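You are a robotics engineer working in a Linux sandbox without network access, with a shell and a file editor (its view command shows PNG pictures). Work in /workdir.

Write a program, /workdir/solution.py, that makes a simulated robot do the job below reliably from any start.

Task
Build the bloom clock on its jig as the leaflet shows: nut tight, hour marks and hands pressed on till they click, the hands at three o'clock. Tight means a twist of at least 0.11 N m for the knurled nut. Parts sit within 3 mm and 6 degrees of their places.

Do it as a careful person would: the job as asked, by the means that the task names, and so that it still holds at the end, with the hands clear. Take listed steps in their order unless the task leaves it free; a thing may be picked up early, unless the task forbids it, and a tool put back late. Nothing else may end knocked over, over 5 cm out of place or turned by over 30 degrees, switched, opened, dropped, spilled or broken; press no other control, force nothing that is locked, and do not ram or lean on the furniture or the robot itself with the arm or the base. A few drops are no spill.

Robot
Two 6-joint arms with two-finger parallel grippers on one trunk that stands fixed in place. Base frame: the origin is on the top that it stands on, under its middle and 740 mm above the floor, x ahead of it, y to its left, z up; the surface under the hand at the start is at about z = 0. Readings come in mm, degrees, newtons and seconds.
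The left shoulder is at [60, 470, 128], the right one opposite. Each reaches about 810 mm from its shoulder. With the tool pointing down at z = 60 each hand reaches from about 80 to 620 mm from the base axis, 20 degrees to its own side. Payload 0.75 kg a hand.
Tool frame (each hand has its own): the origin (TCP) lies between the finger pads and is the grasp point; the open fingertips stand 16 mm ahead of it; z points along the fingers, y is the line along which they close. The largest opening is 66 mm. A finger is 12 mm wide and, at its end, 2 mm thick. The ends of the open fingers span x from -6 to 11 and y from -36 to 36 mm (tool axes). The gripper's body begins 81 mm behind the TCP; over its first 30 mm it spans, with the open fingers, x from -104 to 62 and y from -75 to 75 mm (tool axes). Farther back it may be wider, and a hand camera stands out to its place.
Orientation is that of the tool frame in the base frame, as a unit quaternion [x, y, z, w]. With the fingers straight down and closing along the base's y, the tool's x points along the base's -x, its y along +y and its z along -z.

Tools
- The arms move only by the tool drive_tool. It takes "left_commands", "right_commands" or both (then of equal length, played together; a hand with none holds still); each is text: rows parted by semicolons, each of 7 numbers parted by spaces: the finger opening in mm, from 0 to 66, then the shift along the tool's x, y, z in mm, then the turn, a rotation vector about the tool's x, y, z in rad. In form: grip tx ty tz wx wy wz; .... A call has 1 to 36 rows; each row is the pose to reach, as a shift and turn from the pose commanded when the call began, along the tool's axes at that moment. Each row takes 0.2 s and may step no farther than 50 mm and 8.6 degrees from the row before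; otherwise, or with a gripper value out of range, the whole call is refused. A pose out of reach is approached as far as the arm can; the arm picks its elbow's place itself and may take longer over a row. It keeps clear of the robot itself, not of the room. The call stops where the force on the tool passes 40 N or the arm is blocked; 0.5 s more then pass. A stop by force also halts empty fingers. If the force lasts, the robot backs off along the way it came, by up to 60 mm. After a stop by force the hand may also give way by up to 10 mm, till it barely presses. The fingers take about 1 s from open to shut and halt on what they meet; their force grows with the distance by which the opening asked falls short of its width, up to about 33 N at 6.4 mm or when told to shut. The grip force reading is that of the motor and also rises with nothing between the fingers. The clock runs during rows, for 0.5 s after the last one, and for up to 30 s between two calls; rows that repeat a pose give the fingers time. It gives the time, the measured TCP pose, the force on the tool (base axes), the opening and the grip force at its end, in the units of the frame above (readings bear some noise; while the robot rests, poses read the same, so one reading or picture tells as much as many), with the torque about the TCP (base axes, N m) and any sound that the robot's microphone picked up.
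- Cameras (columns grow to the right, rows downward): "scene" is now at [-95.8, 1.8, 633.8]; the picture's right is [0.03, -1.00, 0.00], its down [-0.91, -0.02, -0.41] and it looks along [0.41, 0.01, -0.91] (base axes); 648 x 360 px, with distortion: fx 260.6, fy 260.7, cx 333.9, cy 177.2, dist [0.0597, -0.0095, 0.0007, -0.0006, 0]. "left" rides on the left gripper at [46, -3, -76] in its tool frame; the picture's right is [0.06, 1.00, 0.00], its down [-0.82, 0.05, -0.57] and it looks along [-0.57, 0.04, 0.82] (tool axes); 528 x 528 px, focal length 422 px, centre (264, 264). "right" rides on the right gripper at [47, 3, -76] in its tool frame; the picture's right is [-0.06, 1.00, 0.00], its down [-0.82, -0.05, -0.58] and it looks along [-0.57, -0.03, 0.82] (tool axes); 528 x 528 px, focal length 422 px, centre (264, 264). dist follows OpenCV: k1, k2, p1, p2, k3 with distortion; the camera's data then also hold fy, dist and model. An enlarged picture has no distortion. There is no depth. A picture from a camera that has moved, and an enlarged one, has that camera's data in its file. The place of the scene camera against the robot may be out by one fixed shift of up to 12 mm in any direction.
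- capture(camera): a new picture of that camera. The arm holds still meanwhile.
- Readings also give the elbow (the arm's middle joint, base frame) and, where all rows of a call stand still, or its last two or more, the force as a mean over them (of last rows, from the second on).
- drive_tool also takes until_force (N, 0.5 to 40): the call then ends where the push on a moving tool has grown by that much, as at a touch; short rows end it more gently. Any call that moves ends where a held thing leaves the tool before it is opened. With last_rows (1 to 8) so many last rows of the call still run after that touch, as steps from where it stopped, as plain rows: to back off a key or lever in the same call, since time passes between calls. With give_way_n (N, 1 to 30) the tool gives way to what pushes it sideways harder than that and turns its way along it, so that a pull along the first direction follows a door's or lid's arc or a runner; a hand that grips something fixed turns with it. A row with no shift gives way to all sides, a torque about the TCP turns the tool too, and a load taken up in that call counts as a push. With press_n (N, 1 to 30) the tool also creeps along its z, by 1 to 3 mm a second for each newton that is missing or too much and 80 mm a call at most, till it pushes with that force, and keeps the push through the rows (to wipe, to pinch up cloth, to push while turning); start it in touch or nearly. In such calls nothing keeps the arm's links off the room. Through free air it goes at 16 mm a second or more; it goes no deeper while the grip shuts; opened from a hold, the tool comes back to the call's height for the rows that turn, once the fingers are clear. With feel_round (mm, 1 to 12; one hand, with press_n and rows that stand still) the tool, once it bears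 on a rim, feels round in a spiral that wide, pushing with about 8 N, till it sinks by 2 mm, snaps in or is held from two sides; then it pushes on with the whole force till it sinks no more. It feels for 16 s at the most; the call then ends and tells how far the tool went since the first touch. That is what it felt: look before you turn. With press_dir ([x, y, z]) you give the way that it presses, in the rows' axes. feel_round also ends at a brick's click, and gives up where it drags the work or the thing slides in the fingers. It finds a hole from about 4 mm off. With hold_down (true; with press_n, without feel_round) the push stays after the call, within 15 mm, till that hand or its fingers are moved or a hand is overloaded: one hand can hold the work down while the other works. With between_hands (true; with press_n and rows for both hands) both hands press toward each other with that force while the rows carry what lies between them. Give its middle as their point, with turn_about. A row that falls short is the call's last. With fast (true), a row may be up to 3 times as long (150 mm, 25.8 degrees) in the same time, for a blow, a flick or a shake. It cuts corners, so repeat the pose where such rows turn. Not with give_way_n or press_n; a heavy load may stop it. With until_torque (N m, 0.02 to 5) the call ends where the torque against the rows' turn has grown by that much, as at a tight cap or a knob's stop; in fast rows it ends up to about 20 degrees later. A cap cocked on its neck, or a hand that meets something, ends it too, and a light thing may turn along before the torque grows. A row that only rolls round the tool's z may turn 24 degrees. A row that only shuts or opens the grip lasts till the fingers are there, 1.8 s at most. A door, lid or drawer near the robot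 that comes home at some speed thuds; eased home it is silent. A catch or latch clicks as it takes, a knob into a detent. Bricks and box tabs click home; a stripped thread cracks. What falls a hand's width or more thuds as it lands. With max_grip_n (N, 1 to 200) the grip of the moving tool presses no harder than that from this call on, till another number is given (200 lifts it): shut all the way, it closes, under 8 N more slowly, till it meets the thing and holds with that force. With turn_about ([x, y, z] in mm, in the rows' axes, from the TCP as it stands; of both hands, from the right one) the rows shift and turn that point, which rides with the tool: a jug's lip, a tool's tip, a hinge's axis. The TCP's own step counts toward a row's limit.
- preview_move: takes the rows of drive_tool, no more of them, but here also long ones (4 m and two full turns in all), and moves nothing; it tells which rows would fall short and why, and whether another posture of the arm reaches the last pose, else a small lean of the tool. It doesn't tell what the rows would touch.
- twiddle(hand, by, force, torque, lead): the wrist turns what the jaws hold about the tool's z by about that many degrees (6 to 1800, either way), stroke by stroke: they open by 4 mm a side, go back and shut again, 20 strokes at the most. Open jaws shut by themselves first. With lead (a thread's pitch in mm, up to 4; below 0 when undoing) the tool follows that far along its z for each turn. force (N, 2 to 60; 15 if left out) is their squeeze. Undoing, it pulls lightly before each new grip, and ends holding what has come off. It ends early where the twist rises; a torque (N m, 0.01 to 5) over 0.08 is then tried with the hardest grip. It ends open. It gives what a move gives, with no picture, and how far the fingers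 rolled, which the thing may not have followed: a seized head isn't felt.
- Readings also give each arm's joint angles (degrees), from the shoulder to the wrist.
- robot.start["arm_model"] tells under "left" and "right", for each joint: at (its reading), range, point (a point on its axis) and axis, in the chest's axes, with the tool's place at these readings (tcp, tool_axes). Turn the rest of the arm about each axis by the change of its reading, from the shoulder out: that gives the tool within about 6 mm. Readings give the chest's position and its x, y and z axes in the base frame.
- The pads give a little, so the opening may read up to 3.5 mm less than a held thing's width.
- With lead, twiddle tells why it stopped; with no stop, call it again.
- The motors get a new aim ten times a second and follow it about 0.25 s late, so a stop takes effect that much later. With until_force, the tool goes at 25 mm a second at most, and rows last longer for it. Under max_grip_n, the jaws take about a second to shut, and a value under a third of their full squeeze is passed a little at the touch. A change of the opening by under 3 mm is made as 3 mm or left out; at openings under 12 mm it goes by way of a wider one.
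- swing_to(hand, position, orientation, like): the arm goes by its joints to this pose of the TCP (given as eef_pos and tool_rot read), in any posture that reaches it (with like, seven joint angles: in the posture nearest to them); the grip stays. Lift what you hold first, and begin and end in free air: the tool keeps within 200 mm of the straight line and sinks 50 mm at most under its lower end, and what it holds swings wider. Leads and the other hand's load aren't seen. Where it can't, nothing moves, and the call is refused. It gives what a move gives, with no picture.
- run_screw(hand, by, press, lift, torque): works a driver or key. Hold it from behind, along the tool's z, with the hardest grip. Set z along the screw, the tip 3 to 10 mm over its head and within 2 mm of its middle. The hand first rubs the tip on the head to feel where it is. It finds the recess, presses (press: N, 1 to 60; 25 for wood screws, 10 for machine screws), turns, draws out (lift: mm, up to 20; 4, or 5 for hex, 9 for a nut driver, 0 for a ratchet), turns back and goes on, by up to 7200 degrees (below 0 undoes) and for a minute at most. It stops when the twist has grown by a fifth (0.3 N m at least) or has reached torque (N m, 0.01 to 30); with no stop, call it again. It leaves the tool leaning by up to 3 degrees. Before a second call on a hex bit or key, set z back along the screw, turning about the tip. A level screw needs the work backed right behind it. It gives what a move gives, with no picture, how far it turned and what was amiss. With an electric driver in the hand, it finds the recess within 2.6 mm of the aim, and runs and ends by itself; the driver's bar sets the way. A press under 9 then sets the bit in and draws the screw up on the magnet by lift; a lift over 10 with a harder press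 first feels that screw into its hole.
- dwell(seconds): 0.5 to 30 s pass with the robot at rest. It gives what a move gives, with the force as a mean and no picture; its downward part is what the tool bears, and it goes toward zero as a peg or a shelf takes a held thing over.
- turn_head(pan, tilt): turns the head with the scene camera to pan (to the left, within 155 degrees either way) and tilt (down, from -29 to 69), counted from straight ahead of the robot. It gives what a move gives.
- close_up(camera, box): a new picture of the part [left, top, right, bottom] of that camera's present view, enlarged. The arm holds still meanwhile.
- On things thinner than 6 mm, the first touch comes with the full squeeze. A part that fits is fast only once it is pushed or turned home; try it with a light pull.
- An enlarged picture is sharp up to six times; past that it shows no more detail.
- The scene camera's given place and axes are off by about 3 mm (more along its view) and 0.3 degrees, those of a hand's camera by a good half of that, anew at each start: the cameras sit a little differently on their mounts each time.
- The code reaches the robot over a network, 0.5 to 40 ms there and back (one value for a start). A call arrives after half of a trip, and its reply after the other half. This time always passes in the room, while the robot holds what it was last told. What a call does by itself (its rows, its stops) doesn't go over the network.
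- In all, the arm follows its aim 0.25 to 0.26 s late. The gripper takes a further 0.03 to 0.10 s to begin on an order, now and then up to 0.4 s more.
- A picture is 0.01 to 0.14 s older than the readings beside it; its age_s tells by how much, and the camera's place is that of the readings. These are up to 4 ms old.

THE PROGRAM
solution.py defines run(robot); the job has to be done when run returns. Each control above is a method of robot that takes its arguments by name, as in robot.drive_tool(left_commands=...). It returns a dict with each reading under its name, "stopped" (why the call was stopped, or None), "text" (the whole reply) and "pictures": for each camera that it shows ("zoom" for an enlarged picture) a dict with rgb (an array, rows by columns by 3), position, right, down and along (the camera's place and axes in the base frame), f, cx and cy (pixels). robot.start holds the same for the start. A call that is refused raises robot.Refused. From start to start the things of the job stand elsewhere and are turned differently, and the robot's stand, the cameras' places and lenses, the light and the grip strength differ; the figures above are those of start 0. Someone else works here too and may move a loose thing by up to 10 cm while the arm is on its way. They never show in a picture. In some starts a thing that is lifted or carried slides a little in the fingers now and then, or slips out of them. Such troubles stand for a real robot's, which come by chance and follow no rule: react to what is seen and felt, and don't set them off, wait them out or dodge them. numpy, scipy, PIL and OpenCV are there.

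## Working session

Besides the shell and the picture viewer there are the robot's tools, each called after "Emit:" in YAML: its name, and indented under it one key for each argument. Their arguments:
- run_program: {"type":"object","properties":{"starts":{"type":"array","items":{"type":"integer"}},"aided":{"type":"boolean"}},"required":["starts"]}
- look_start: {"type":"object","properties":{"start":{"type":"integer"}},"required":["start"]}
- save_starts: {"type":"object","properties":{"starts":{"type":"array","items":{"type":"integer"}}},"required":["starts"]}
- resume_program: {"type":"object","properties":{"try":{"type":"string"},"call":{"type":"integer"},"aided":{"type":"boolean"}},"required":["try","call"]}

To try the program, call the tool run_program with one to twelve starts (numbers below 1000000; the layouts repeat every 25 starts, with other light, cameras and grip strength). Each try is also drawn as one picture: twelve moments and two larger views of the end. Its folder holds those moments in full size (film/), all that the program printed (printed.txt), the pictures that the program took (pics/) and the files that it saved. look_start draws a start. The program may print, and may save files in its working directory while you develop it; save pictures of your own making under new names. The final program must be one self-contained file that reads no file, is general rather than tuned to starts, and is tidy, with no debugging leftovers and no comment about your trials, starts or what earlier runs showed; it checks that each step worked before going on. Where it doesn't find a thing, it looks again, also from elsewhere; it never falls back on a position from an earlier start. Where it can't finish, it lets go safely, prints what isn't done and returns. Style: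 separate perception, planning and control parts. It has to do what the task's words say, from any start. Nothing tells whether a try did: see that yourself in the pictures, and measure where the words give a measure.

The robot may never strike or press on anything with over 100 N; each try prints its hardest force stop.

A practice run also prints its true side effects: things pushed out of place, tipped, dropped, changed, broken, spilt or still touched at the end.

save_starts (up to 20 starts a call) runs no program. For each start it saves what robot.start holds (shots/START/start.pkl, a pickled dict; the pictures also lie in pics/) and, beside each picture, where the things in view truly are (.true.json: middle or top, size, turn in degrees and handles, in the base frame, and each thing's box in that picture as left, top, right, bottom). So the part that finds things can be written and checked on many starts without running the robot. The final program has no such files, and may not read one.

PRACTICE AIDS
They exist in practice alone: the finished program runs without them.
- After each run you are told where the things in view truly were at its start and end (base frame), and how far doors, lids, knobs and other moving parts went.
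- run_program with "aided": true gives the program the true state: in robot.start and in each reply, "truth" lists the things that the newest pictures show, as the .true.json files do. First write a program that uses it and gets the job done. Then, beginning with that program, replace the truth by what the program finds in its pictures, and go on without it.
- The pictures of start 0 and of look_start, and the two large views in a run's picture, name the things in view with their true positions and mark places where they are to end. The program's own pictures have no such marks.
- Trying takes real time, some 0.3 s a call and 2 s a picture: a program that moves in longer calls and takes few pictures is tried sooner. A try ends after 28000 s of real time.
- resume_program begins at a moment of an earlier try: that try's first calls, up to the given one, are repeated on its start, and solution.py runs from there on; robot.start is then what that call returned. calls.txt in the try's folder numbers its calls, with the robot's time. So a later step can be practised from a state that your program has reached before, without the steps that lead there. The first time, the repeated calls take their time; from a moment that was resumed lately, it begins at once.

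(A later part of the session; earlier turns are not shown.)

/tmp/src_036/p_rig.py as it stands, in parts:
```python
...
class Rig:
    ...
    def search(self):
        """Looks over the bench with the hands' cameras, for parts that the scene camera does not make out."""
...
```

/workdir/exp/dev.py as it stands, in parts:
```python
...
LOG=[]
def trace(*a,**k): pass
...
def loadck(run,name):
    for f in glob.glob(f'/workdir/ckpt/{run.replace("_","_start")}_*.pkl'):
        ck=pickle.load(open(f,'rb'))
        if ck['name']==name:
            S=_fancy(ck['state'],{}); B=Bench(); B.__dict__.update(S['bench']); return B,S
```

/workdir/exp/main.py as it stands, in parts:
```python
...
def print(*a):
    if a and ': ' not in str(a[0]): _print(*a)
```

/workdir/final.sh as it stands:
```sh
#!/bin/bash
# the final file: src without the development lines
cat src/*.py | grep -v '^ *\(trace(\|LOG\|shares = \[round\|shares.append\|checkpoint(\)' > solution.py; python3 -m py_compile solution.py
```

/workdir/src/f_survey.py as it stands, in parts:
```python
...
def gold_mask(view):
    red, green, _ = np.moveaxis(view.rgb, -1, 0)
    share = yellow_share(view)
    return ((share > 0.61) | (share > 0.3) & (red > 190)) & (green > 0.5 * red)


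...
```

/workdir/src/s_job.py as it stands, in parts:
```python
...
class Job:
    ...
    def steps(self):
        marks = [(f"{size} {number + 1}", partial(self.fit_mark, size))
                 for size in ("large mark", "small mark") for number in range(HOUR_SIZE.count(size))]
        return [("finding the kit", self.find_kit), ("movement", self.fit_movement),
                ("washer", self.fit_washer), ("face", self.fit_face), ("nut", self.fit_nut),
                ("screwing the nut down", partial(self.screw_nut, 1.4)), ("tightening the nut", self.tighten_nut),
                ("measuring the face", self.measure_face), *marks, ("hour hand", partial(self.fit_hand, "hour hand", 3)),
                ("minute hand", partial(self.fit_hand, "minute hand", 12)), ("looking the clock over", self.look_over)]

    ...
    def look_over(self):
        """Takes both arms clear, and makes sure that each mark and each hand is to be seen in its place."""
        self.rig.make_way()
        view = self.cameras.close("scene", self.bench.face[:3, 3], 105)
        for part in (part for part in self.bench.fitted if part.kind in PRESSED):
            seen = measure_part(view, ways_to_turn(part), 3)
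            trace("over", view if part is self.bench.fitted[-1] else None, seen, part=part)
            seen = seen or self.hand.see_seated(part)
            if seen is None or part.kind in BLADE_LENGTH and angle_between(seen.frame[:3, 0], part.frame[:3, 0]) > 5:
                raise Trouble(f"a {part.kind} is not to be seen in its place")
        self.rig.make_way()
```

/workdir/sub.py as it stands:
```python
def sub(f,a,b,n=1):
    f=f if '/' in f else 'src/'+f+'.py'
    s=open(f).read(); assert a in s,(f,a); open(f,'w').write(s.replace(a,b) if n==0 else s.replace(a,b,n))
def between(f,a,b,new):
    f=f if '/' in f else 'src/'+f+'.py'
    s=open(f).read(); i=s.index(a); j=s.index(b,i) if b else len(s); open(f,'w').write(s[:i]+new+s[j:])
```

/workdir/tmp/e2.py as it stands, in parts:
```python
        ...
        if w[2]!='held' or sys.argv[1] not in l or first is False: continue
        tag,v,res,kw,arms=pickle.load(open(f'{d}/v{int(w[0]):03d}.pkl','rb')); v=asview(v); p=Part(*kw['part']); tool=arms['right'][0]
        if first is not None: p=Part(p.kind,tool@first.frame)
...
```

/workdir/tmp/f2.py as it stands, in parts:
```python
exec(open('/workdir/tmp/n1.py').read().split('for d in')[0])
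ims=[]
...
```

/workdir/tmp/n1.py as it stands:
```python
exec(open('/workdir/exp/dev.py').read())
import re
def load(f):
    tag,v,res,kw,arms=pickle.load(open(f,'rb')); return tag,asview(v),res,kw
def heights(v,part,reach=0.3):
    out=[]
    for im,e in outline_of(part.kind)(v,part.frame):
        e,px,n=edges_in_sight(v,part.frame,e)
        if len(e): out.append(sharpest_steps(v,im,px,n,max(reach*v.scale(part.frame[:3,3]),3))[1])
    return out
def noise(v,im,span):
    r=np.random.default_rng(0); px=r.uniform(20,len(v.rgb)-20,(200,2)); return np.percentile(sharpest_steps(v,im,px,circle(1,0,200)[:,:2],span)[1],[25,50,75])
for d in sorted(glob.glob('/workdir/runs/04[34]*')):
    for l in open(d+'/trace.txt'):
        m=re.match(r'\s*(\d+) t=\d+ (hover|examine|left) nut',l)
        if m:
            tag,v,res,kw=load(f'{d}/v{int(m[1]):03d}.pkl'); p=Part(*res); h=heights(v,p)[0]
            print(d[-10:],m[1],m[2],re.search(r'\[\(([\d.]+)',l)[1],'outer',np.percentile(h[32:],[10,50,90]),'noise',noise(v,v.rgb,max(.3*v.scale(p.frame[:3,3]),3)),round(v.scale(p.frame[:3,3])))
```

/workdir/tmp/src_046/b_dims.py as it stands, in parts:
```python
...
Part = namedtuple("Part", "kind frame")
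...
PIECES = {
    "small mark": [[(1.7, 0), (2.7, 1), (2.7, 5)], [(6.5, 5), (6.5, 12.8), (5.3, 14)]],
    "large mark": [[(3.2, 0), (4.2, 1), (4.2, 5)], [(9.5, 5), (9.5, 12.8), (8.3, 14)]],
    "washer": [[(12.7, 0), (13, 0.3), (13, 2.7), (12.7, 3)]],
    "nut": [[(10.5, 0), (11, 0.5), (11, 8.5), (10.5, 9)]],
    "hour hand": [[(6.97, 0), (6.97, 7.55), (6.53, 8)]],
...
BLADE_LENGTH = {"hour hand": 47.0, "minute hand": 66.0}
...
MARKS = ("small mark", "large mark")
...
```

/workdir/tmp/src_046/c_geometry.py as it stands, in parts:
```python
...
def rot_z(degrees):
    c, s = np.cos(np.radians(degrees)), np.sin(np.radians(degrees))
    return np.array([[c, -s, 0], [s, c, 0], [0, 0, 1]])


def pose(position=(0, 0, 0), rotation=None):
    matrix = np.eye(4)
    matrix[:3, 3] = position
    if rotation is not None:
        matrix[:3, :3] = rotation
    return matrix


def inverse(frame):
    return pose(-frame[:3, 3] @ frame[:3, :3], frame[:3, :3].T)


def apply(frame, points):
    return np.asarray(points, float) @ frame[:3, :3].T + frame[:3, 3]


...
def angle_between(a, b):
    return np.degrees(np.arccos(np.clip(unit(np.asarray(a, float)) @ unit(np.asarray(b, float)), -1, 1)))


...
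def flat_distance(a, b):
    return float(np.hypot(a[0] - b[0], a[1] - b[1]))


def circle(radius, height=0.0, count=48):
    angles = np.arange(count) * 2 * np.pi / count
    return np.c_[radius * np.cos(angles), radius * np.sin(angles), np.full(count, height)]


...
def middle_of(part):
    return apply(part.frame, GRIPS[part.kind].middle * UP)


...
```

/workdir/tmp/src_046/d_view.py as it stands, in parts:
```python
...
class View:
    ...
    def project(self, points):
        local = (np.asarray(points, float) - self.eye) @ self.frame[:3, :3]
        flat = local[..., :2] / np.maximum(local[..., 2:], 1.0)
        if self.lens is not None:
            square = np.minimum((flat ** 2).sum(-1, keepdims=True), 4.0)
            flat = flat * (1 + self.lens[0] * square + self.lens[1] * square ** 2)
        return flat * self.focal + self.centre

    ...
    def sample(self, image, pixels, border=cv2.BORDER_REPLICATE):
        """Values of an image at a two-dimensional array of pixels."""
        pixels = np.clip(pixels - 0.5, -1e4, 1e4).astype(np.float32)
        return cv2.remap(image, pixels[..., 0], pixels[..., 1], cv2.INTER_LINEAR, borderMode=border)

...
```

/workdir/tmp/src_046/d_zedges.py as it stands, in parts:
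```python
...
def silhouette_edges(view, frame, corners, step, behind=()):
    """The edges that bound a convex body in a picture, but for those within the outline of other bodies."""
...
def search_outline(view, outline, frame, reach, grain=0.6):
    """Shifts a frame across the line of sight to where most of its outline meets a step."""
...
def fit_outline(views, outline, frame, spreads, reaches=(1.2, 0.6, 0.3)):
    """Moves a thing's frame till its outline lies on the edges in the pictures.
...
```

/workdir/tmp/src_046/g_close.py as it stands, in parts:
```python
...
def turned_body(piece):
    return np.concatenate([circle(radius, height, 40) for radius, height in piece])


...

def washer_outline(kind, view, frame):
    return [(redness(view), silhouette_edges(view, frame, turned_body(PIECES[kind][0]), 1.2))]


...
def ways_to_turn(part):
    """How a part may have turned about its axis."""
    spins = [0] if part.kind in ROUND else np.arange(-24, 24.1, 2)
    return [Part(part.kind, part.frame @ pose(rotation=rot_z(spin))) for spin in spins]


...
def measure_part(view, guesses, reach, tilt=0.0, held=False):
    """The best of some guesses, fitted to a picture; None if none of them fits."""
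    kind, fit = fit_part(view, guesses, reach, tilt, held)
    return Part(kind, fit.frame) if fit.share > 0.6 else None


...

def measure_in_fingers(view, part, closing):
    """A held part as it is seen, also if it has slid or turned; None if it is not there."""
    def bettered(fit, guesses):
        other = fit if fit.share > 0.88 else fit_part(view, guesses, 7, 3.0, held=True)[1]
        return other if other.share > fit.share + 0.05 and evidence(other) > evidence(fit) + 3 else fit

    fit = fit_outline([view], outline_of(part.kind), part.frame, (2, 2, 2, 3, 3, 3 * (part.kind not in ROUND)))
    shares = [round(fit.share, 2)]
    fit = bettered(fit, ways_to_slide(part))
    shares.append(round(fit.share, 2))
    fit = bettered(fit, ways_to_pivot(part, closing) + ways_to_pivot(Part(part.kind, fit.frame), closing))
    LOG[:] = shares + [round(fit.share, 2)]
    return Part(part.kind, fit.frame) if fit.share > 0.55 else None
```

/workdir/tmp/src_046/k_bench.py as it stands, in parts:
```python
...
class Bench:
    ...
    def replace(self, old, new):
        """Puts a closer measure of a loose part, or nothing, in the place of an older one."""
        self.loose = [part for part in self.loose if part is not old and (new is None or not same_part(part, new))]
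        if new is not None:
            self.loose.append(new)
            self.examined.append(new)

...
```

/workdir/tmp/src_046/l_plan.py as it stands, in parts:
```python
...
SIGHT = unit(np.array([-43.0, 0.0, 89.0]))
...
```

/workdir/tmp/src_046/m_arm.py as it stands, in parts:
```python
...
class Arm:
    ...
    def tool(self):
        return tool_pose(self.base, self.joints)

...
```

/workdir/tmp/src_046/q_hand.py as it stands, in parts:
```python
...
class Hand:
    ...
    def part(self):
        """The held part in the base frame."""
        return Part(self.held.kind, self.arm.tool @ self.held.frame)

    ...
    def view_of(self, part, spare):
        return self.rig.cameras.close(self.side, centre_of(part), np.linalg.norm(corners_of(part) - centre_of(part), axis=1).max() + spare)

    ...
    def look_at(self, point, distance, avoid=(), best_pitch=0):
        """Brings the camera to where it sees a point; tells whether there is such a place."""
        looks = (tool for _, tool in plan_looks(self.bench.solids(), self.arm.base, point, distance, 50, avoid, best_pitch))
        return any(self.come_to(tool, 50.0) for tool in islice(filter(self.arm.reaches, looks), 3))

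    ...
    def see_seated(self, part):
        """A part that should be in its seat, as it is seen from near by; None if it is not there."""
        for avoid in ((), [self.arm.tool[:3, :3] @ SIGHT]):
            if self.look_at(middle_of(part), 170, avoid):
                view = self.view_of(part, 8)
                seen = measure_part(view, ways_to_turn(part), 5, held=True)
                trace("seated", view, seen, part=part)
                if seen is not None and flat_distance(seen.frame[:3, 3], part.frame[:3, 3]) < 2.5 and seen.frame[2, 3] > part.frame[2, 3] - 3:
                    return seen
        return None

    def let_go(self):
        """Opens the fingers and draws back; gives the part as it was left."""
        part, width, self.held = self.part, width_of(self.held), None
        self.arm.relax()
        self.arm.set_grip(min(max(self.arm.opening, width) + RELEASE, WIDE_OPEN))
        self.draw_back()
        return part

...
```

```bash
cd /workdir; cat > tmp/ed.py <<'EOF'
import sys; sys.path.insert(0,'/workdir')
from sub import *
sub('g_close','''def measure_in_fingers(''','''def measure_seated(view, part):
    """A part that was pressed in, as it is seen in its seat; None if it is not there."""
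    if part.kind in MARKS:
        outline = partial(cap_outline, part.kind)
        frame, share, _ = fit_outline([view], outline, search_outline(view, outline, part.frame, 4).frame, (1, 1, 1, 0, 0, 0))
        golden = view.sample(gold_mask(view).astype(np.float32), view.project(apply(frame, circle(3, PIECES[part.kind][1][-1][1])))[None]).mean()
        LOG[:] = [share, golden]
        seen = Part(part.kind, frame) if share > 0.8 and golden > 0.5 else None
    else:
        seen = measure_part(view, ways_to_turn(part), 5, held=True)
    near = seen is not None and flat_distance(seen.frame[:3, 3], part.frame[:3, 3]) < 3 and seen.frame[2, 3] > part.frame[2, 3] - 3
    return seen if near else None


def measure_in_fingers(''')
sub('g_close','''def washer_outline(''','''def cap_outline(kind, view, frame):
    """The top of a mark that stands in the face; its sides mirror the painting."""
    return [(view.rgb, silhouette_edges(view, frame, turned_body(PIECES[kind][1][1:]), 1.0))]


def washer_outline(''')
between('q_hand','''        for avoid in ((), [self.arm.tool''','''    def let_go''','''        sights, seen = [], None
        while seen is None and len(sights) < 3 and self.look_at(middle_of(part), 170, sights):
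            sights.append(self.arm.tool[:3, :3] @ SIGHT)
            view = self.view_of(part, 8)
            seen = measure_seated(view, part)
            trace("seated", view, seen, part=part)
        return seen

''')
sub('s_job','''seen = measure_part(view, ways_to_turn(part), 3)''','''seen = measure_seated(view, part)''')
EOF
python3 tmp/ed.py; sed -n '/def see_seated/,/def let_go/p' src/q_hand.py; cat > tmp/c1.py <<'EOF'
exec(open('/workdir/tmp/n1.py').read().split('for d in')[0])
P=[];N=[]
for d in sorted(glob.glob('runs/046_start*')):
    for l in open(d+'/trace.txt'):
        w=l.split()
        if len(w)>2 and w[2]=='seated':
            L=load(f'{d}/v{int(w[0]):03d}.pkl'); p=Part(*L[3]['part'])
            print(d,w[0],p.kind,measure_seated(L[1],p) is not None,np.array(LOG[:2]) if p.kind in MARKS else '')
        if len(w)>4 and w[2]=='over' and w[3]=='minute':
            v=load(f'{d}/v{int(w[0]):03d}.pkl')[1]; B,S=loadck(os.path.basename(d).replace('start',''),'minute hand')
            for p in B.fitted:
                if p.kind in MARKS:
                    q=Part(p.kind,B.face@pose(rotation=rot_z(15))@inverse(B.face)@p.frame)
                    P.append([measure_seated(v,p) is not None,*LOG]); N.append([measure_seated(v,q) is not None,*LOG])
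                if p.kind in BLADE_LENGTH:
                    s=measure_seated(v,p); print(p.kind[0],None if s is None else (s.frame[:3,3]-p.frame[:3,3],round(angle_between(s.frame[:3,0],p.frame[:3,0]),1)),end=' ')
print(); print(np.percentile(np.array(P,float),[0,2,10,50],axis=0),np.percentile(np.array(N,float),[50,90,100],axis=0))
EOF
python3 tmp/c1.py
```

```text
    def see_seated(self, part):
        """A part that should be in its seat, as it is seen from near by; None if it is not there."""
        sights, seen = [], None
        while seen is None and len(sights) < 3 and self.look_at(middle_of(part), 170, sights):
            sights.append(self.arm.tool[:3, :3] @ SIGHT)
            view = self.view_of(part, 8)
            seen = measure_seated(view, part)
            trace("seated", view, seen, part=part)
        return seen

    def let_go(self):
runs/046_start26 267 small mark True [1. 1.]
runs/046_start26 268 small mark True [1. 1.]
h (array([ 0.47, -0.04, -0.53]), np.float64(0.4)) m (array([ 0.04, -0.1 , -0.38]), np.float64(0.2)) runs/046_start28 225 small mark True [1. 1.]
h (array([-0.34, -0.51, -0.89]), np.float64(0.2)) m (array([ 0.2 ,  0.65, -0.51]), np.float64(0.1)) runs/046_start29 216 small mark True [0.97 1.  ]
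h (array([ 0.41, -0.04,  0.15]), np.float64(1.8)) m (array([ 0.45, -0.35, -0.63]), np.float64(0.2)) runs/046_start31 263 small mark True [1. 1.]
runs/046_start31 264 small mark True [1. 1.]
h (array([-0.01, -0.44, -0.65]), np.float64(0.1)) m (array([ 0.24,  0.19, -0.4 ]), np.float64(0.3)) h (array([ 0.54, -0.02, -0.18]), np.float64(2.3)) m (array([ 0.36,  0.22, -0.78]), np.float64(0.2)) runs/046_start39 144 large mark True [1. 1.]
runs/046_start39 162 small mark True [1. 1.]
h (array([-0.04, -0.39, -0.67]), np.float64(0.1)) m (array([ 0.01,  0.12, -0.73]), np.float64(0.1)) runs/046_start40 279 small mark True [0.97 1.  ]
h (array([ 0.07, -0.16,  0.01]), np.float64(0.8)) m (array([ 0.22,  0.25, -0.43]), np.float64(0.6)) h (array([-0.  , -0.89, -0.34]), np.float64(0.2)) m (array([-0.07,  0.05, -0.42]), np.float64(0.4)) h (array([ 0.35, -0.39, -0.07]), np.float64(1.2)) m (array([ 0.39, -0.06, -0.74]), np.float64(0.2)) h (array([ 0.17, -0.34, -0.47]), np.float64(0.7)) m (array([ 0.81,  0.04, -1.09]), np.float64(0.3)) runs/046_start44 277 small mark True [1. 1.]
h (array([-0.25, -0.71, -0.23]), np.float64(0.1)) m (array([ 0.1 ,  0.25, -0.37]), np.float64(0.2)) 
[[1.   0.95 0.74]
 [1.   0.95 0.78]
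 [1.   0.98 1.  ]
 [1.   1.   1.  ]] [[0.   0.56 0.  ]
 [0.   0.75 0.  ]
 [0.   0.9  0.22]]
```

```bash
cd /workdir; ./final.sh; wc solution.py; cat > tmp/lint.py <<'EOF'
import ast,builtins,re,collections
src=open('/workdir/solution.py').read(); t=ast.parse(src)
loads=collections.Counter(n.id for n in ast.walk(t) if isinstance(n,ast.Name) and isinstance(n.ctx,ast.Load))
attrs=collections.Counter(n.attr for n in ast.walk(t) if isinstance(n,ast.Attribute) and isinstance(n.ctx,ast.Load))
top=set()
for n in t.body:
    if isinstance(n,(ast.FunctionDef,ast.ClassDef)): top.add(n.name)
    elif isinstance(n,ast.Assign): top|={x.id for tg in n.targets for x in ast.walk(tg) if isinstance(x,ast.Name)}
    elif isinstance(n,(ast.Import,ast.ImportFrom)): top|={a.asname or a.name for a in n.names}
print('unused top',[x for x in top if not loads[x]])
for c in t.body:
    if isinstance(c,ast.ClassDef):
        print(*[f'unused method {c.name}.{f.name}\n' for f in c.body if isinstance(f,ast.FunctionDef) and not attrs[f.name] and f.name[0]!='_'],end='')
print('unused attrs',{n.attr for n in ast.walk(t) if isinstance(n,ast.Attribute) and isinstance(n.ctx,ast.Store) and not attrs[n.attr]})
for f in [n for b in t.body for n in ([b] if isinstance(b,ast.FunctionDef) else b.body if isinstance(b,ast.ClassDef) else []) if isinstance(n,ast.FunctionDef)]:
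    st={n.id for n in ast.walk(f) if isinstance(n,ast.Name) and isinstance(n.ctx,ast.Store)}|{a.arg for n in ast.walk(f) if isinstance(n,ast.arguments) for a in n.args+n.kwonlyargs+[x for x in (n.vararg,n.kwarg) if x]}|{n.name for n in ast.walk(f) if isinstance(n,(ast.FunctionDef,ast.ExceptHandler)) and n is not f and n.name}
    ld={n.id for n in ast.walk(f) if isinstance(n,ast.Name) and isinstance(n.ctx,ast.Load)}
    un=[x for x in st-ld if x not in('_','self')]; ud=[x for x in ld-st-top if not hasattr(builtins,x)]
    if un or ud: print(f.name,'unused',un,'UNDEFINED' if ud else '',ud or '')
L=src.split('\n'); print('long',[(i+1,len(l)) for i,l in enumerate(L) if len(l)>140]); print('blank3',[i for i in range(len(L)-2) if not L[i]+L[i+1]+L[i+2]])
print([l for l in L if re.search(r'trace|LOG|checkpoint|pickle|open\(',l)])
EOF
python3 tmp/lint.py; cat src/c_geometry.py src/r_pair.py src/l_zface.py
```

```text
  2917  17338 143787 solution.py
unused top ['run']
unused attrs set()
finger_outline unused ['frame']  
move unused [] UNDEFINED ['SQUEEZE']
long [(941, 142), (1076, 141), (1099, 148), (1127, 145), (1336, 141), (1663, 145), (2020, 147), (2510, 145), (2556, 154)]
blank3 [104, 709]
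[]

# ======================================================================================
# Geometry and arm kinematics
# ======================================================================================

UP = np.array([0.0, 0.0, 1.0])
TOOL_DOWN = np.diag([-1.0, 1.0, -1.0])


class Trouble(Exception):
    """A step did not work out."""


class NoWay(Trouble):
    """No way was found by which an arm can get somewhere."""


class Stopped(Trouble):
    """An arm was stopped on its way."""


def rot_x(degrees):
    c, s = np.cos(np.radians(degrees)), np.sin(np.radians(degrees))
    return np.array([[1, 0, 0], [0, c, -s], [0, s, c]])


def rot_y(degrees):
    c, s = np.cos(np.radians(degrees)), np.sin(np.radians(degrees))
    return np.array([[c, 0, s], [0, 1, 0], [-s, 0, c]])


def rot_z(degrees):
    c, s = np.cos(np.radians(degrees)), np.sin(np.radians(degrees))
    return np.array([[c, -s, 0], [s, c, 0], [0, 0, 1]])


def pose(position=(0, 0, 0), rotation=None):
    matrix = np.eye(4)
    matrix[:3, 3] = position
    if rotation is not None:
        matrix[:3, :3] = rotation
    return matrix


def inverse(frame):
    return pose(-frame[:3, 3] @ frame[:3, :3], frame[:3, :3].T)


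def apply(frame, points):
    return np.asarray(points, float) @ frame[:3, :3].T + frame[:3, 3]


def shifted(frame, shift):
    return pose(frame[:3, 3] + shift, frame[:3, :3])


def nudge(vector):
    """The pose given by three shifts and a rotation vector in degrees."""
    return pose(vector[:3], cv2.Rodrigues(np.radians(np.asarray(vector[3:], float)))[0])


def turn_vector(rotation):
    return np.degrees(Rotation.from_matrix(rotation).as_rotvec())


def unit(vector):
    return vector / np.maximum(np.linalg.norm(vector, axis=-1, keepdims=True), 1e-9)


def wrap(degrees, period=360.0):
    return (degrees + period / 2) % period - period / 2


def heading(vector):
    return np.degrees(np.arctan2(vector[1], vector[0]))


def angle_between(a, b):
    return np.degrees(np.arccos(np.clip(unit(np.asarray(a, float)) @ unit(np.asarray(b, float)), -1, 1)))


def swing_onto(a, b):
    """The least rotation that takes direction a to direction b."""
    return nudge(np.r_[0, 0, 0, unit(np.cross(a, b)) * angle_between(a, b)])[:3, :3]


def flat_distance(a, b):
    return float(np.hypot(a[0] - b[0], a[1] - b[1]))


def circle(radius, height=0.0, count=48):
    angles = np.arange(count) * 2 * np.pi / count
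    return np.c_[radius * np.cos(angles), radius * np.sin(angles), np.full(count, height)]


def box_corners(low, high):
    return np.array(list(product(*zip(low, high))), float)


def middle_of(part):
    return apply(part.frame, GRIPS[part.kind].middle * UP)


def tilt_of(frame):
    return angle_between(frame[:3, 2], UP)


def levelled(part):
    """A round part's frame, turned about its axis so that its y is level; other parts stay as they are."""
    if part.kind not in ROUND:
        return part
    return Part(part.kind, pose(part.frame[:3, 3], rot_z(heading(part.frame[:3, 2])) @ rot_y(tilt_of(part.frame))))


def family(kind):
    return kind.split()[-1]


def same_part(one, other):
    return family(one.kind) == family(other.kind) and flat_distance(middle_of(one), middle_of(other)) < 8


def backed(tool, distance):
    return tool @ pose([0, 0, -distance])


def blend(start, end, share):
    """The pose that lies this share of the straight way from start to end."""
    turn = turn_vector(start[:3, :3].T @ end[:3, :3])
    return shifted(start @ nudge(np.r_[0, 0, 0, turn * share]), (end[:3, 3] - start[:3, 3]) * share)


def arm_chain(base, joints):
    """Elbow, wrist and tool pose for six joint angles; an arm's base is the fixed frame at its shoulder."""
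    waist = base[:3, :3] @ rot_z(joints[0])
    elbow = base[:3, 3] + waist @ rot_y(joints[1]) @ UPPER_ARM
    forearm = waist @ rot_y(joints[1] + joints[2])
    wrist = elbow + FOREARM * forearm[:, 2]
    tool = forearm @ rot_z(joints[3]) @ rot_y(joints[4]) @ rot_z(joints[5])
    return elbow, wrist, pose(wrist + WRIST_TO_TCP * tool[:, 2], tool)


def tool_pose(base, joints):
    return arm_chain(base, joints)[2]


def joints_for(base, tool):
    """The joint angles, elbow up and wrist bent down, that reach a tool pose; None if it is too far away."""
    tool = inverse(base) @ tool
    wrist = tool[:3, 3] - WRIST_TO_TCP * tool[:3, 2]
    upper, span = np.linalg.norm(UPPER_ARM), np.linalg.norm(wrist)
    if not abs(upper - FOREARM) < span < upper + FOREARM:
        return None
    crank = np.degrees(np.arctan2(UPPER_ARM[0], UPPER_ARM[2]))
    at_shoulder = np.degrees(np.arccos((upper ** 2 + span ** 2 - FOREARM ** 2) / (2 * upper * span)))
    at_elbow = np.degrees(np.arccos((upper ** 2 + FOREARM ** 2 - span ** 2) / (2 * upper * FOREARM)))
    arm = [heading(wrist), angle_between(wrist, UP) - at_shoulder - crank, 180 - at_elbow + crank]
    hand = (rot_z(arm[0]) @ rot_y(arm[1] + arm[2])).T @ tool[:3, :3]
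    return np.array(arm + [heading(hand[:, 2]), angle_between(hand[:, 2], UP), heading([-hand[2, 0], hand[2, 1]])])


def joint_axes(base, joints):
    """A point on each joint's axis, and each axis."""
    elbow, wrist, tool = arm_chain(base, joints)
    waist = base[:3, :3] @ rot_z(joints[0])
    forearm = waist @ rot_y(joints[1] + joints[2]) @ rot_z(joints[3])
    points = np.array([base[:3, 3], base[:3, 3], elbow, wrist, wrist, wrist])
    return points, np.array([waist[:, 2], waist[:, 1], waist[:, 1], forearm[:, 2], forearm[:, 1], tool[:3, 2]])


def joint_torques(base, joints, point, force):
    """What a force at a point of the hand does to each joint, in N m."""
    points, axes = joint_axes(base, joints)
    return (np.cross(point - points, force) * axes).sum(1) / 1000


def levers(base, joints):
    """How far, in metres, the weight of the forearm and hand lies from each joint, as that joint feels it."""
    elbow, wrist, tool = arm_chain(base, joints)
    at_hand = joint_torques(base, joints, wrist + 100 * tool[:3, 2], -UP)
    return at_hand + joint_torques(base, joints, (elbow + wrist) / 2, -UP) * [0, 1, 1, 0, 0, 0]


def tool_turn(yaw, pitch=0.0):
    """Fingers down, the camera looking toward a heading; a pitch over 0 raises the camera's side."""
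    return rot_z(yaw) @ TOOL_DOWN @ rot_y(pitch)


# ======================================================================================
# Control: carrying the face with both hands
# ======================================================================================

class Pair:
    """Carries the face level between the open fingers of both hands, which press lightly on its rim."""

    SQUEEZE = 7.0

    def __init__(self, rig):
        self.rig, self.bench, self.arms = rig, rig.bench, rig.arms
        self.frame = self.face = self.origin = self.bearings = None
        self.bite = self.gap = self.squeeze = 0.0

    def move(self, frame, gap=0.0, squeeze=SQUEEZE, stride=10.0):
        """Takes the frame that the hands stand round to a new pose, changing their gap and their squeeze on the way."""
        step = inverse(self.frame) @ frame
        shares = gentle_shares(max(np.linalg.norm(step[:3, 3]) / stride, np.linalg.norm(turn_vector(step[:3, :3])) / 2.5,
                                   abs(gap - self.gap) / 3, abs(squeeze - self.squeeze) / 2))
        aims = {}
        for side, arm in self.arms.items():
            postures, biases = [], []
            for share in (0, *shares):
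                between = blend(self.frame, frame, share)
                postures.append(joints_for(arm.base, between @ tool_at_rim(self.bearings[side], self.bite, self.gap + share * (gap - self.gap))))
                if postures[-1] is None:
                    raise Trouble("a pose is out of reach")
                inward = -between[:3, :3] @ rot_z(self.bearings[side])[:, 0]
                biases.append(arm.bias_for(postures[-1], rim_point(self.bite), inward * (self.squeeze + share * (squeeze - self.squeeze))))
            aims[arm] = list(arm.aims_through(postures[1:], postures[0]) + np.array(biases[1:] + biases[-1:] * 2))
        self.frame, self.gap, self.squeeze = frame, gap, squeeze
        drive_together(aims)

    def look(self):
        """Notes the face's pose as the scene camera sees it, if it is about where it is thought to be."""
        guess = self.face
        view = self.rig.cameras.close("scene", guess[:3, 3], 110)
        face = fit_face(view, search_face(view, guess, 8, face_variants(view, guess, np.arange(-4.5, 5, 1.5), (-4, 0, 4))), 5)
        trace("face", view, face, off=None if face is None else face[:3, 3] - guess[:3, 3], turn=None if face is None else turn_vector(face[:3, :3] @ guess[:3, :3].T), z=None if face is None else face[2, 3])
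        if face is None:
            raise Trouble("the face is not where it should be")
        self.face = face

    def take(self, seat, deepest=10.0):
        """Closes both hands on the face's rim, with the fingertips no farther under it than this."""
        self.face = self.bench.face
        self.origin = pose(self.face[:3, 3], rot_z(heading(self.face[:3, 0])))
        self.bite, self.gap, self.squeeze = min(max(self.origin[2, 3] - FACE_THICKNESS - 3, 0), deepest), RIM_GAP, 0.0
        bases = {side: arm.base for side, arm in self.arms.items()}
        self.bearings = plan_rim_hold(self.bench.solids(face=False), bases, self.origin, seat, self.bite)
        self.frame = shifted(self.origin, 40 * UP)
        for side, arm in self.arms.items():
            arm.grip = RIM_OPENING
            self.rig.travel(arm, posture(arm.base, self.frame @ tool_at_rim(self.bearings[side], self.bite, RIM_GAP)))
        self.look()
        if flat_distance(self.face[:3, 3], self.origin[:3, 3]) > 3:
            raise Trouble("the face has been moved")
        self.move(self.origin, RIM_GAP, 0)
        self.move(self.origin, 0, 0)
        self.move(self.origin)
        self.face = self.origin

    def carry(self, goal, stride=10.0):
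        self.move(goal @ inverse(self.face) @ self.frame, stride=stride)
        self.face = goal

    def bring_to(self, goal, within, stride=10.0):
        """Moves the face till it is seen at a pose."""
        for _ in range(6):
            self.carry(goal, stride)
            self.look()
            if flat_distance(self.face[:3, 3], goal[:3, 3]) < within and np.linalg.norm(turn_vector(self.face[:3, :3] @ goal[:3, :3].T)) < 1 + within / 2:
                return

    def lift(self, height):
        self.carry(shifted(self.face, (height - self.face[2, 3]) * UP))

    def let_go(self):
        self.move(self.frame, 0, 0)
        self.move(self.frame, RIM_GAP, 0)
        self.move(shifted(self.frame, 40 * UP), RIM_GAP, 0)

    def recover(self):
        """After a mishap, puts the face back where it was taken."""
        if self.squeeze > 0:
            if flat_distance(self.face[:3, 3], self.origin[:3, 3]) > 5:
                self.lift(FACE_HEIGHT + 60)
                self.carry(shifted(self.origin, (FACE_HEIGHT + 60 - self.origin[2, 3]) * UP), 20)
            self.carry(self.origin)
            self.let_go()


# ======================================================================================
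# Planning: the face between two hands
# ======================================================================================

RIM_OPENING = 50.0
RIM_LEAN = 26.0
RIM_GAP = 9.0


def rim_point(bite):
    """The point of the tool frame between the fingers' far edges, this high over their ends."""
    return np.array([np.interp(bite, FINGER[:, 0], FINGER[:, 1]), 0, FINGERTIP_Z - bite])


def tool_at_rim(bearing, bite, gap=0.0):
    """In the face's frame, the pose of a hand whose two fingers lean under the rim at a bearing, or stand off it by a gap."""
    half = RIM_OPENING / 2 + np.interp(bite, FINGER[:, 0], FINGER[:, 3])
    turn = tool_turn(bearing + 180, -RIM_LEAN)
    touch = rot_z(bearing) @ [np.sqrt(FACE_RADIUS ** 2 - half ** 2) + gap, 0, -FACE_THICKNESS]
    return pose(touch - turn @ rim_point(bite), turn)


def plan_rim_hold(solids, bases, face, seat, bite):
    """For each hand, the bearing in the face's frame at which it best takes the face to bring it to its seat."""
    def spread(bearing):
        return {"left": bearing, "right": bearing + 180}

    def cost(bearing):
        total = 0.0
        for (side, own), frame in product(spread(bearing).items(), (face, seat)):
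            tools = [frame @ tool_at_rim(own, bite, gap) for gap in (0, RIM_GAP)] + [shifted(frame @ tool_at_rim(own, bite), 50 * UP)]
            postures = [posture(bases[side], tool) for tool in tools]
            if any(joints is None for joints in postures):
                return np.inf
            room = min(clearance(solids, bases[side], joints, RIM_OPENING, None, 10) for joints in postures)
            total += np.inf if room < 1.5 else max(map(strain, postures)) + (10 - room) / 2
        return total

    least, bearing = min((cost(bearing), bearing) for bearing in range(20, 161, 5))
    if least == np.inf:
        raise Trouble("there is no room for both hands at the face's rim")
    return spread(bearing)
```

```bash
cd /workdir; for d in runs/03[6-9]_* runs/04[0-36]_*; do grep -H "no longer where\|has been moved\|examine NONE\|has slipped\|not between" $d/trace.txt | head -3 | cut -c6-130; done; python3 tmp/slides.py 2>/dev/null | tail -30; sed -n 1,12p tmp/slides.py
```

```text
036_start0/trace.txt:224 t=1039 examine NONE small mark [243.27 -36.75  65.02] [(0.46, 'sm', 0), (0.42, 'la', 45), (0.39, 'la
036_start0/trace.txt:225 t=1043 examine NONE small mark [243.27 -36.75  65.02] [(0.5, 'sm', 0), (0.49, 'sm', 51), (0.37, 'la'
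036_start0/trace.txt:228 t=1049 TROUBLE why=the small mark is no longer where it was
036_start4/trace.txt: 40 t=282 TROUBLE why=the nut is no longer where it was
036_start7/trace.txt:286 t=1239 TROUBLE why=the minute hand is no longer where it was
036_start7/trace.txt:299 t=1315 examine NONE hour hand [ 359.8  -137.73   65.04] [(0.18, 'ho', 0), (0.24, 'mi', 0), (0.22, 'm
036_start7/trace.txt:300 t=1318 examine NONE hour hand [ 359.8  -137.73   65.04] [(0.22, 'mi', 0), (0.22, 'mi', 0), (0.27, 'h
038_start0/trace.txt:264 t=1228 examine NONE hour hand [334.91 -73.84  65.05] [(0.21, 'ho', 0), (0.19, 'ho', 0), (0.23, 'ho',
038_start0/trace.txt:265 t=1231 examine NONE hour hand [334.91 -73.84  65.05] [(0.23, 'ho', 0), (0.26, 'ho', 0), (0.25, 'ho',
038_start0/trace.txt:266 t=1234 examine NONE hour hand [287.32 -69.05  65.05] [(0.37, 'mi', 0), (0.36, 'mi', 0), (0.37, 'mi',
038_start5/trace.txt:  8 t=148 TROUBLE why=the movement has slipped
038_start5/trace.txt:223 t=1000 TROUBLE why=the small mark is no longer where it was
038_start7/trace.txt:251 t=1159 TROUBLE why=the minute hand is not between the fingers
038_start7/trace.txt:260 t=1213 TROUBLE why=the minute hand is no longer where it was
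038_start7/trace.txt:266 t=1248 TROUBLE why=the minute hand is not between the fingers
038_start8/trace.txt:  2 t=113 examine NONE movement [ 141.12 -187.73    0.  ] [(0.0, 'mo', 0), (0.0, 'mo', 0), (0.0, 'mo', 0
038_start8/trace.txt:  3 t=119 examine NONE movement [ 141.12 -187.73    0.  ] [(0.09, 'mo', 0), (0.08, 'mo', 0), (0.07, 'mo'
043_start12/trace.txt:117 t=681 TROUBLE why=the large mark is no longer where it was
043_start13/trace.txt:145 t=816 TROUBLE why=the small mark is no longer where it was
043_start2/trace.txt:164 t=794 TROUBLE why=the small mark is no longer where it was
046_start26/trace.txt:183 t=938 examine NONE small mark [469.72 -84.39   0.  ] [(0.75, 'sm', 89), (0.56, 'sm', 91), (0.64, 's
046_start29/trace.txt:166 t=866 examine NONE small mark [ 273.82 -235.49    0.  ] [(0.71, 'sm', 98), (0.68, 'sm', 87), (0.61,
046_start31/trace.txt:105 t=641 TROUBLE why=the large mark is no longer where it was
046_start39/trace.txt:167 t=846 examine NONE small mark [ 492.24 -277.27    0.  ] [(0.6, 'sm', 86), (0.54, 'sm', 87), (0.59, 
046_start40/trace.txt:203 t=947 examine NONE small mark [ 460.55 -182.85    0.  ] [(0.54, 'sm', 96), (0.38, 'sm', 98), (0.67,
046_start42/trace.txt:177 t=908 examine NONE small mark [ 451.87 -240.78    0.  ] [(0.47, 'sm', 97), (0.61, 'sm', 86), (0.59,
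038_start8 28 
042_start7 8 
043_start0 39 7:momC 2.9/-2.2/1
043_start10 39 
043_start11 39 7:momC 3.0/-2.4/1
043_start12 39 OUT | 24:wawL 4.0/-3.1/3
043_start13 46 7:momC 5.1/-4.7/3 | 85:lamC 2.4/1.7/19 | 86:lamC 2.4/-1.0/19
043_start2 41 86:lamC 2.4/1.6/20 | 87:lamC 2.4/-1.0/20 | 233:smmC 2.7/0.5/13
043_start8 38 95:lamC 2.0/-1.0/10 | 96:lamC 1.9/1.2/10
043_start9 38 223:smmL 3.2/3.1/3
044_start14 42 
044_start15 37 102:nunC 0.4/-0.3/5
044_start16 49 255:lamL 2.5/0.4/22 | 519:mihL 3.8/1.8/27
044_start17 45 259:smmL 2.9/-2.9/3
044_start18 38 
044_start19 42 
045_start3 28 25:wawL 3.1/-2.7/3 | 34:wawL 0.9/-0.9/7 | 42:wawL 2.9/-2.5/3 | 62:wawC 3.1/-3.0/1 | 68:wawL 2.9/-2.7/4 | 76:wawL 4.0/-3.4/4 | 258:mihC 1.6/-1.5/9 | 267:mihC 3.5/-2.5/14 | 306:mihC 3.9/-3.1/12 | 315:mihC 4.7/-4.5/16
045_start7 25 35:wawL 3.0/-2.8/4 | 43:wawL 4.0/-3.7/7 | 51:wawL 4.6/-4.2/8 | 60:wawL 2.1/-1.9/10 | 61:wawC 0.5/-0.5/8 | 67:wawL 4.3/-4.0/7
046_start26 38 216:smmL 4.4/3.6/9
046_start28 36 
046_start29 37 253:mihC 2.1/-2.0/1
046_start30 0 
046_start31 36 
046_start32 36 
046_start39 36 
046_start40 36 
046_start41 38 259:mihC 2.1/0.5/15 | 260:mihC 1.4/0.8/8
046_start42 39 253:mihC 0.2/-0.2/8
046_start43 36 
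046_start44 36 
import glob,re,numpy as np
for f in sorted(glob.glob('/workdir/runs/03[6-9]*/trace.txt')+glob.glob('/workdir/runs/04*/trace.txt')):
    out=[];prev='';n=0
    for l in open(f):
        m=re.match(r'\s*(\d+) t=(\d+) held (\D+?) \[.*d=\[([^\]]*)\] \[([^\]]*)\]',l)
        if m:
            n+=1
            d=np.array(m[4].split(),float); r=np.array(m[5].split(),float)
            if np.linalg.norm(d)>2.0 or np.linalg.norm(r)>5: out.append(f"{m[1]}:{m[3][:2]}{m[3].split()[-1][0]}{'L' if 'gripped' in prev else 'C'} {np.linalg.norm(d):.1f}/{d[2]:.1f}/{np.linalg.norm(r):.0f}")
        if 'held thing' in l: out.append('OUT')
        prev=l
    print(f.split('/')[-2],n,' | '.join(out))grep: runs/039_start0/trace.txt: No such file or directory
grep: runs/040_start1/trace.txt: No such file or directory
grep: runs/041_start2/trace.txt: No such file or directory
```

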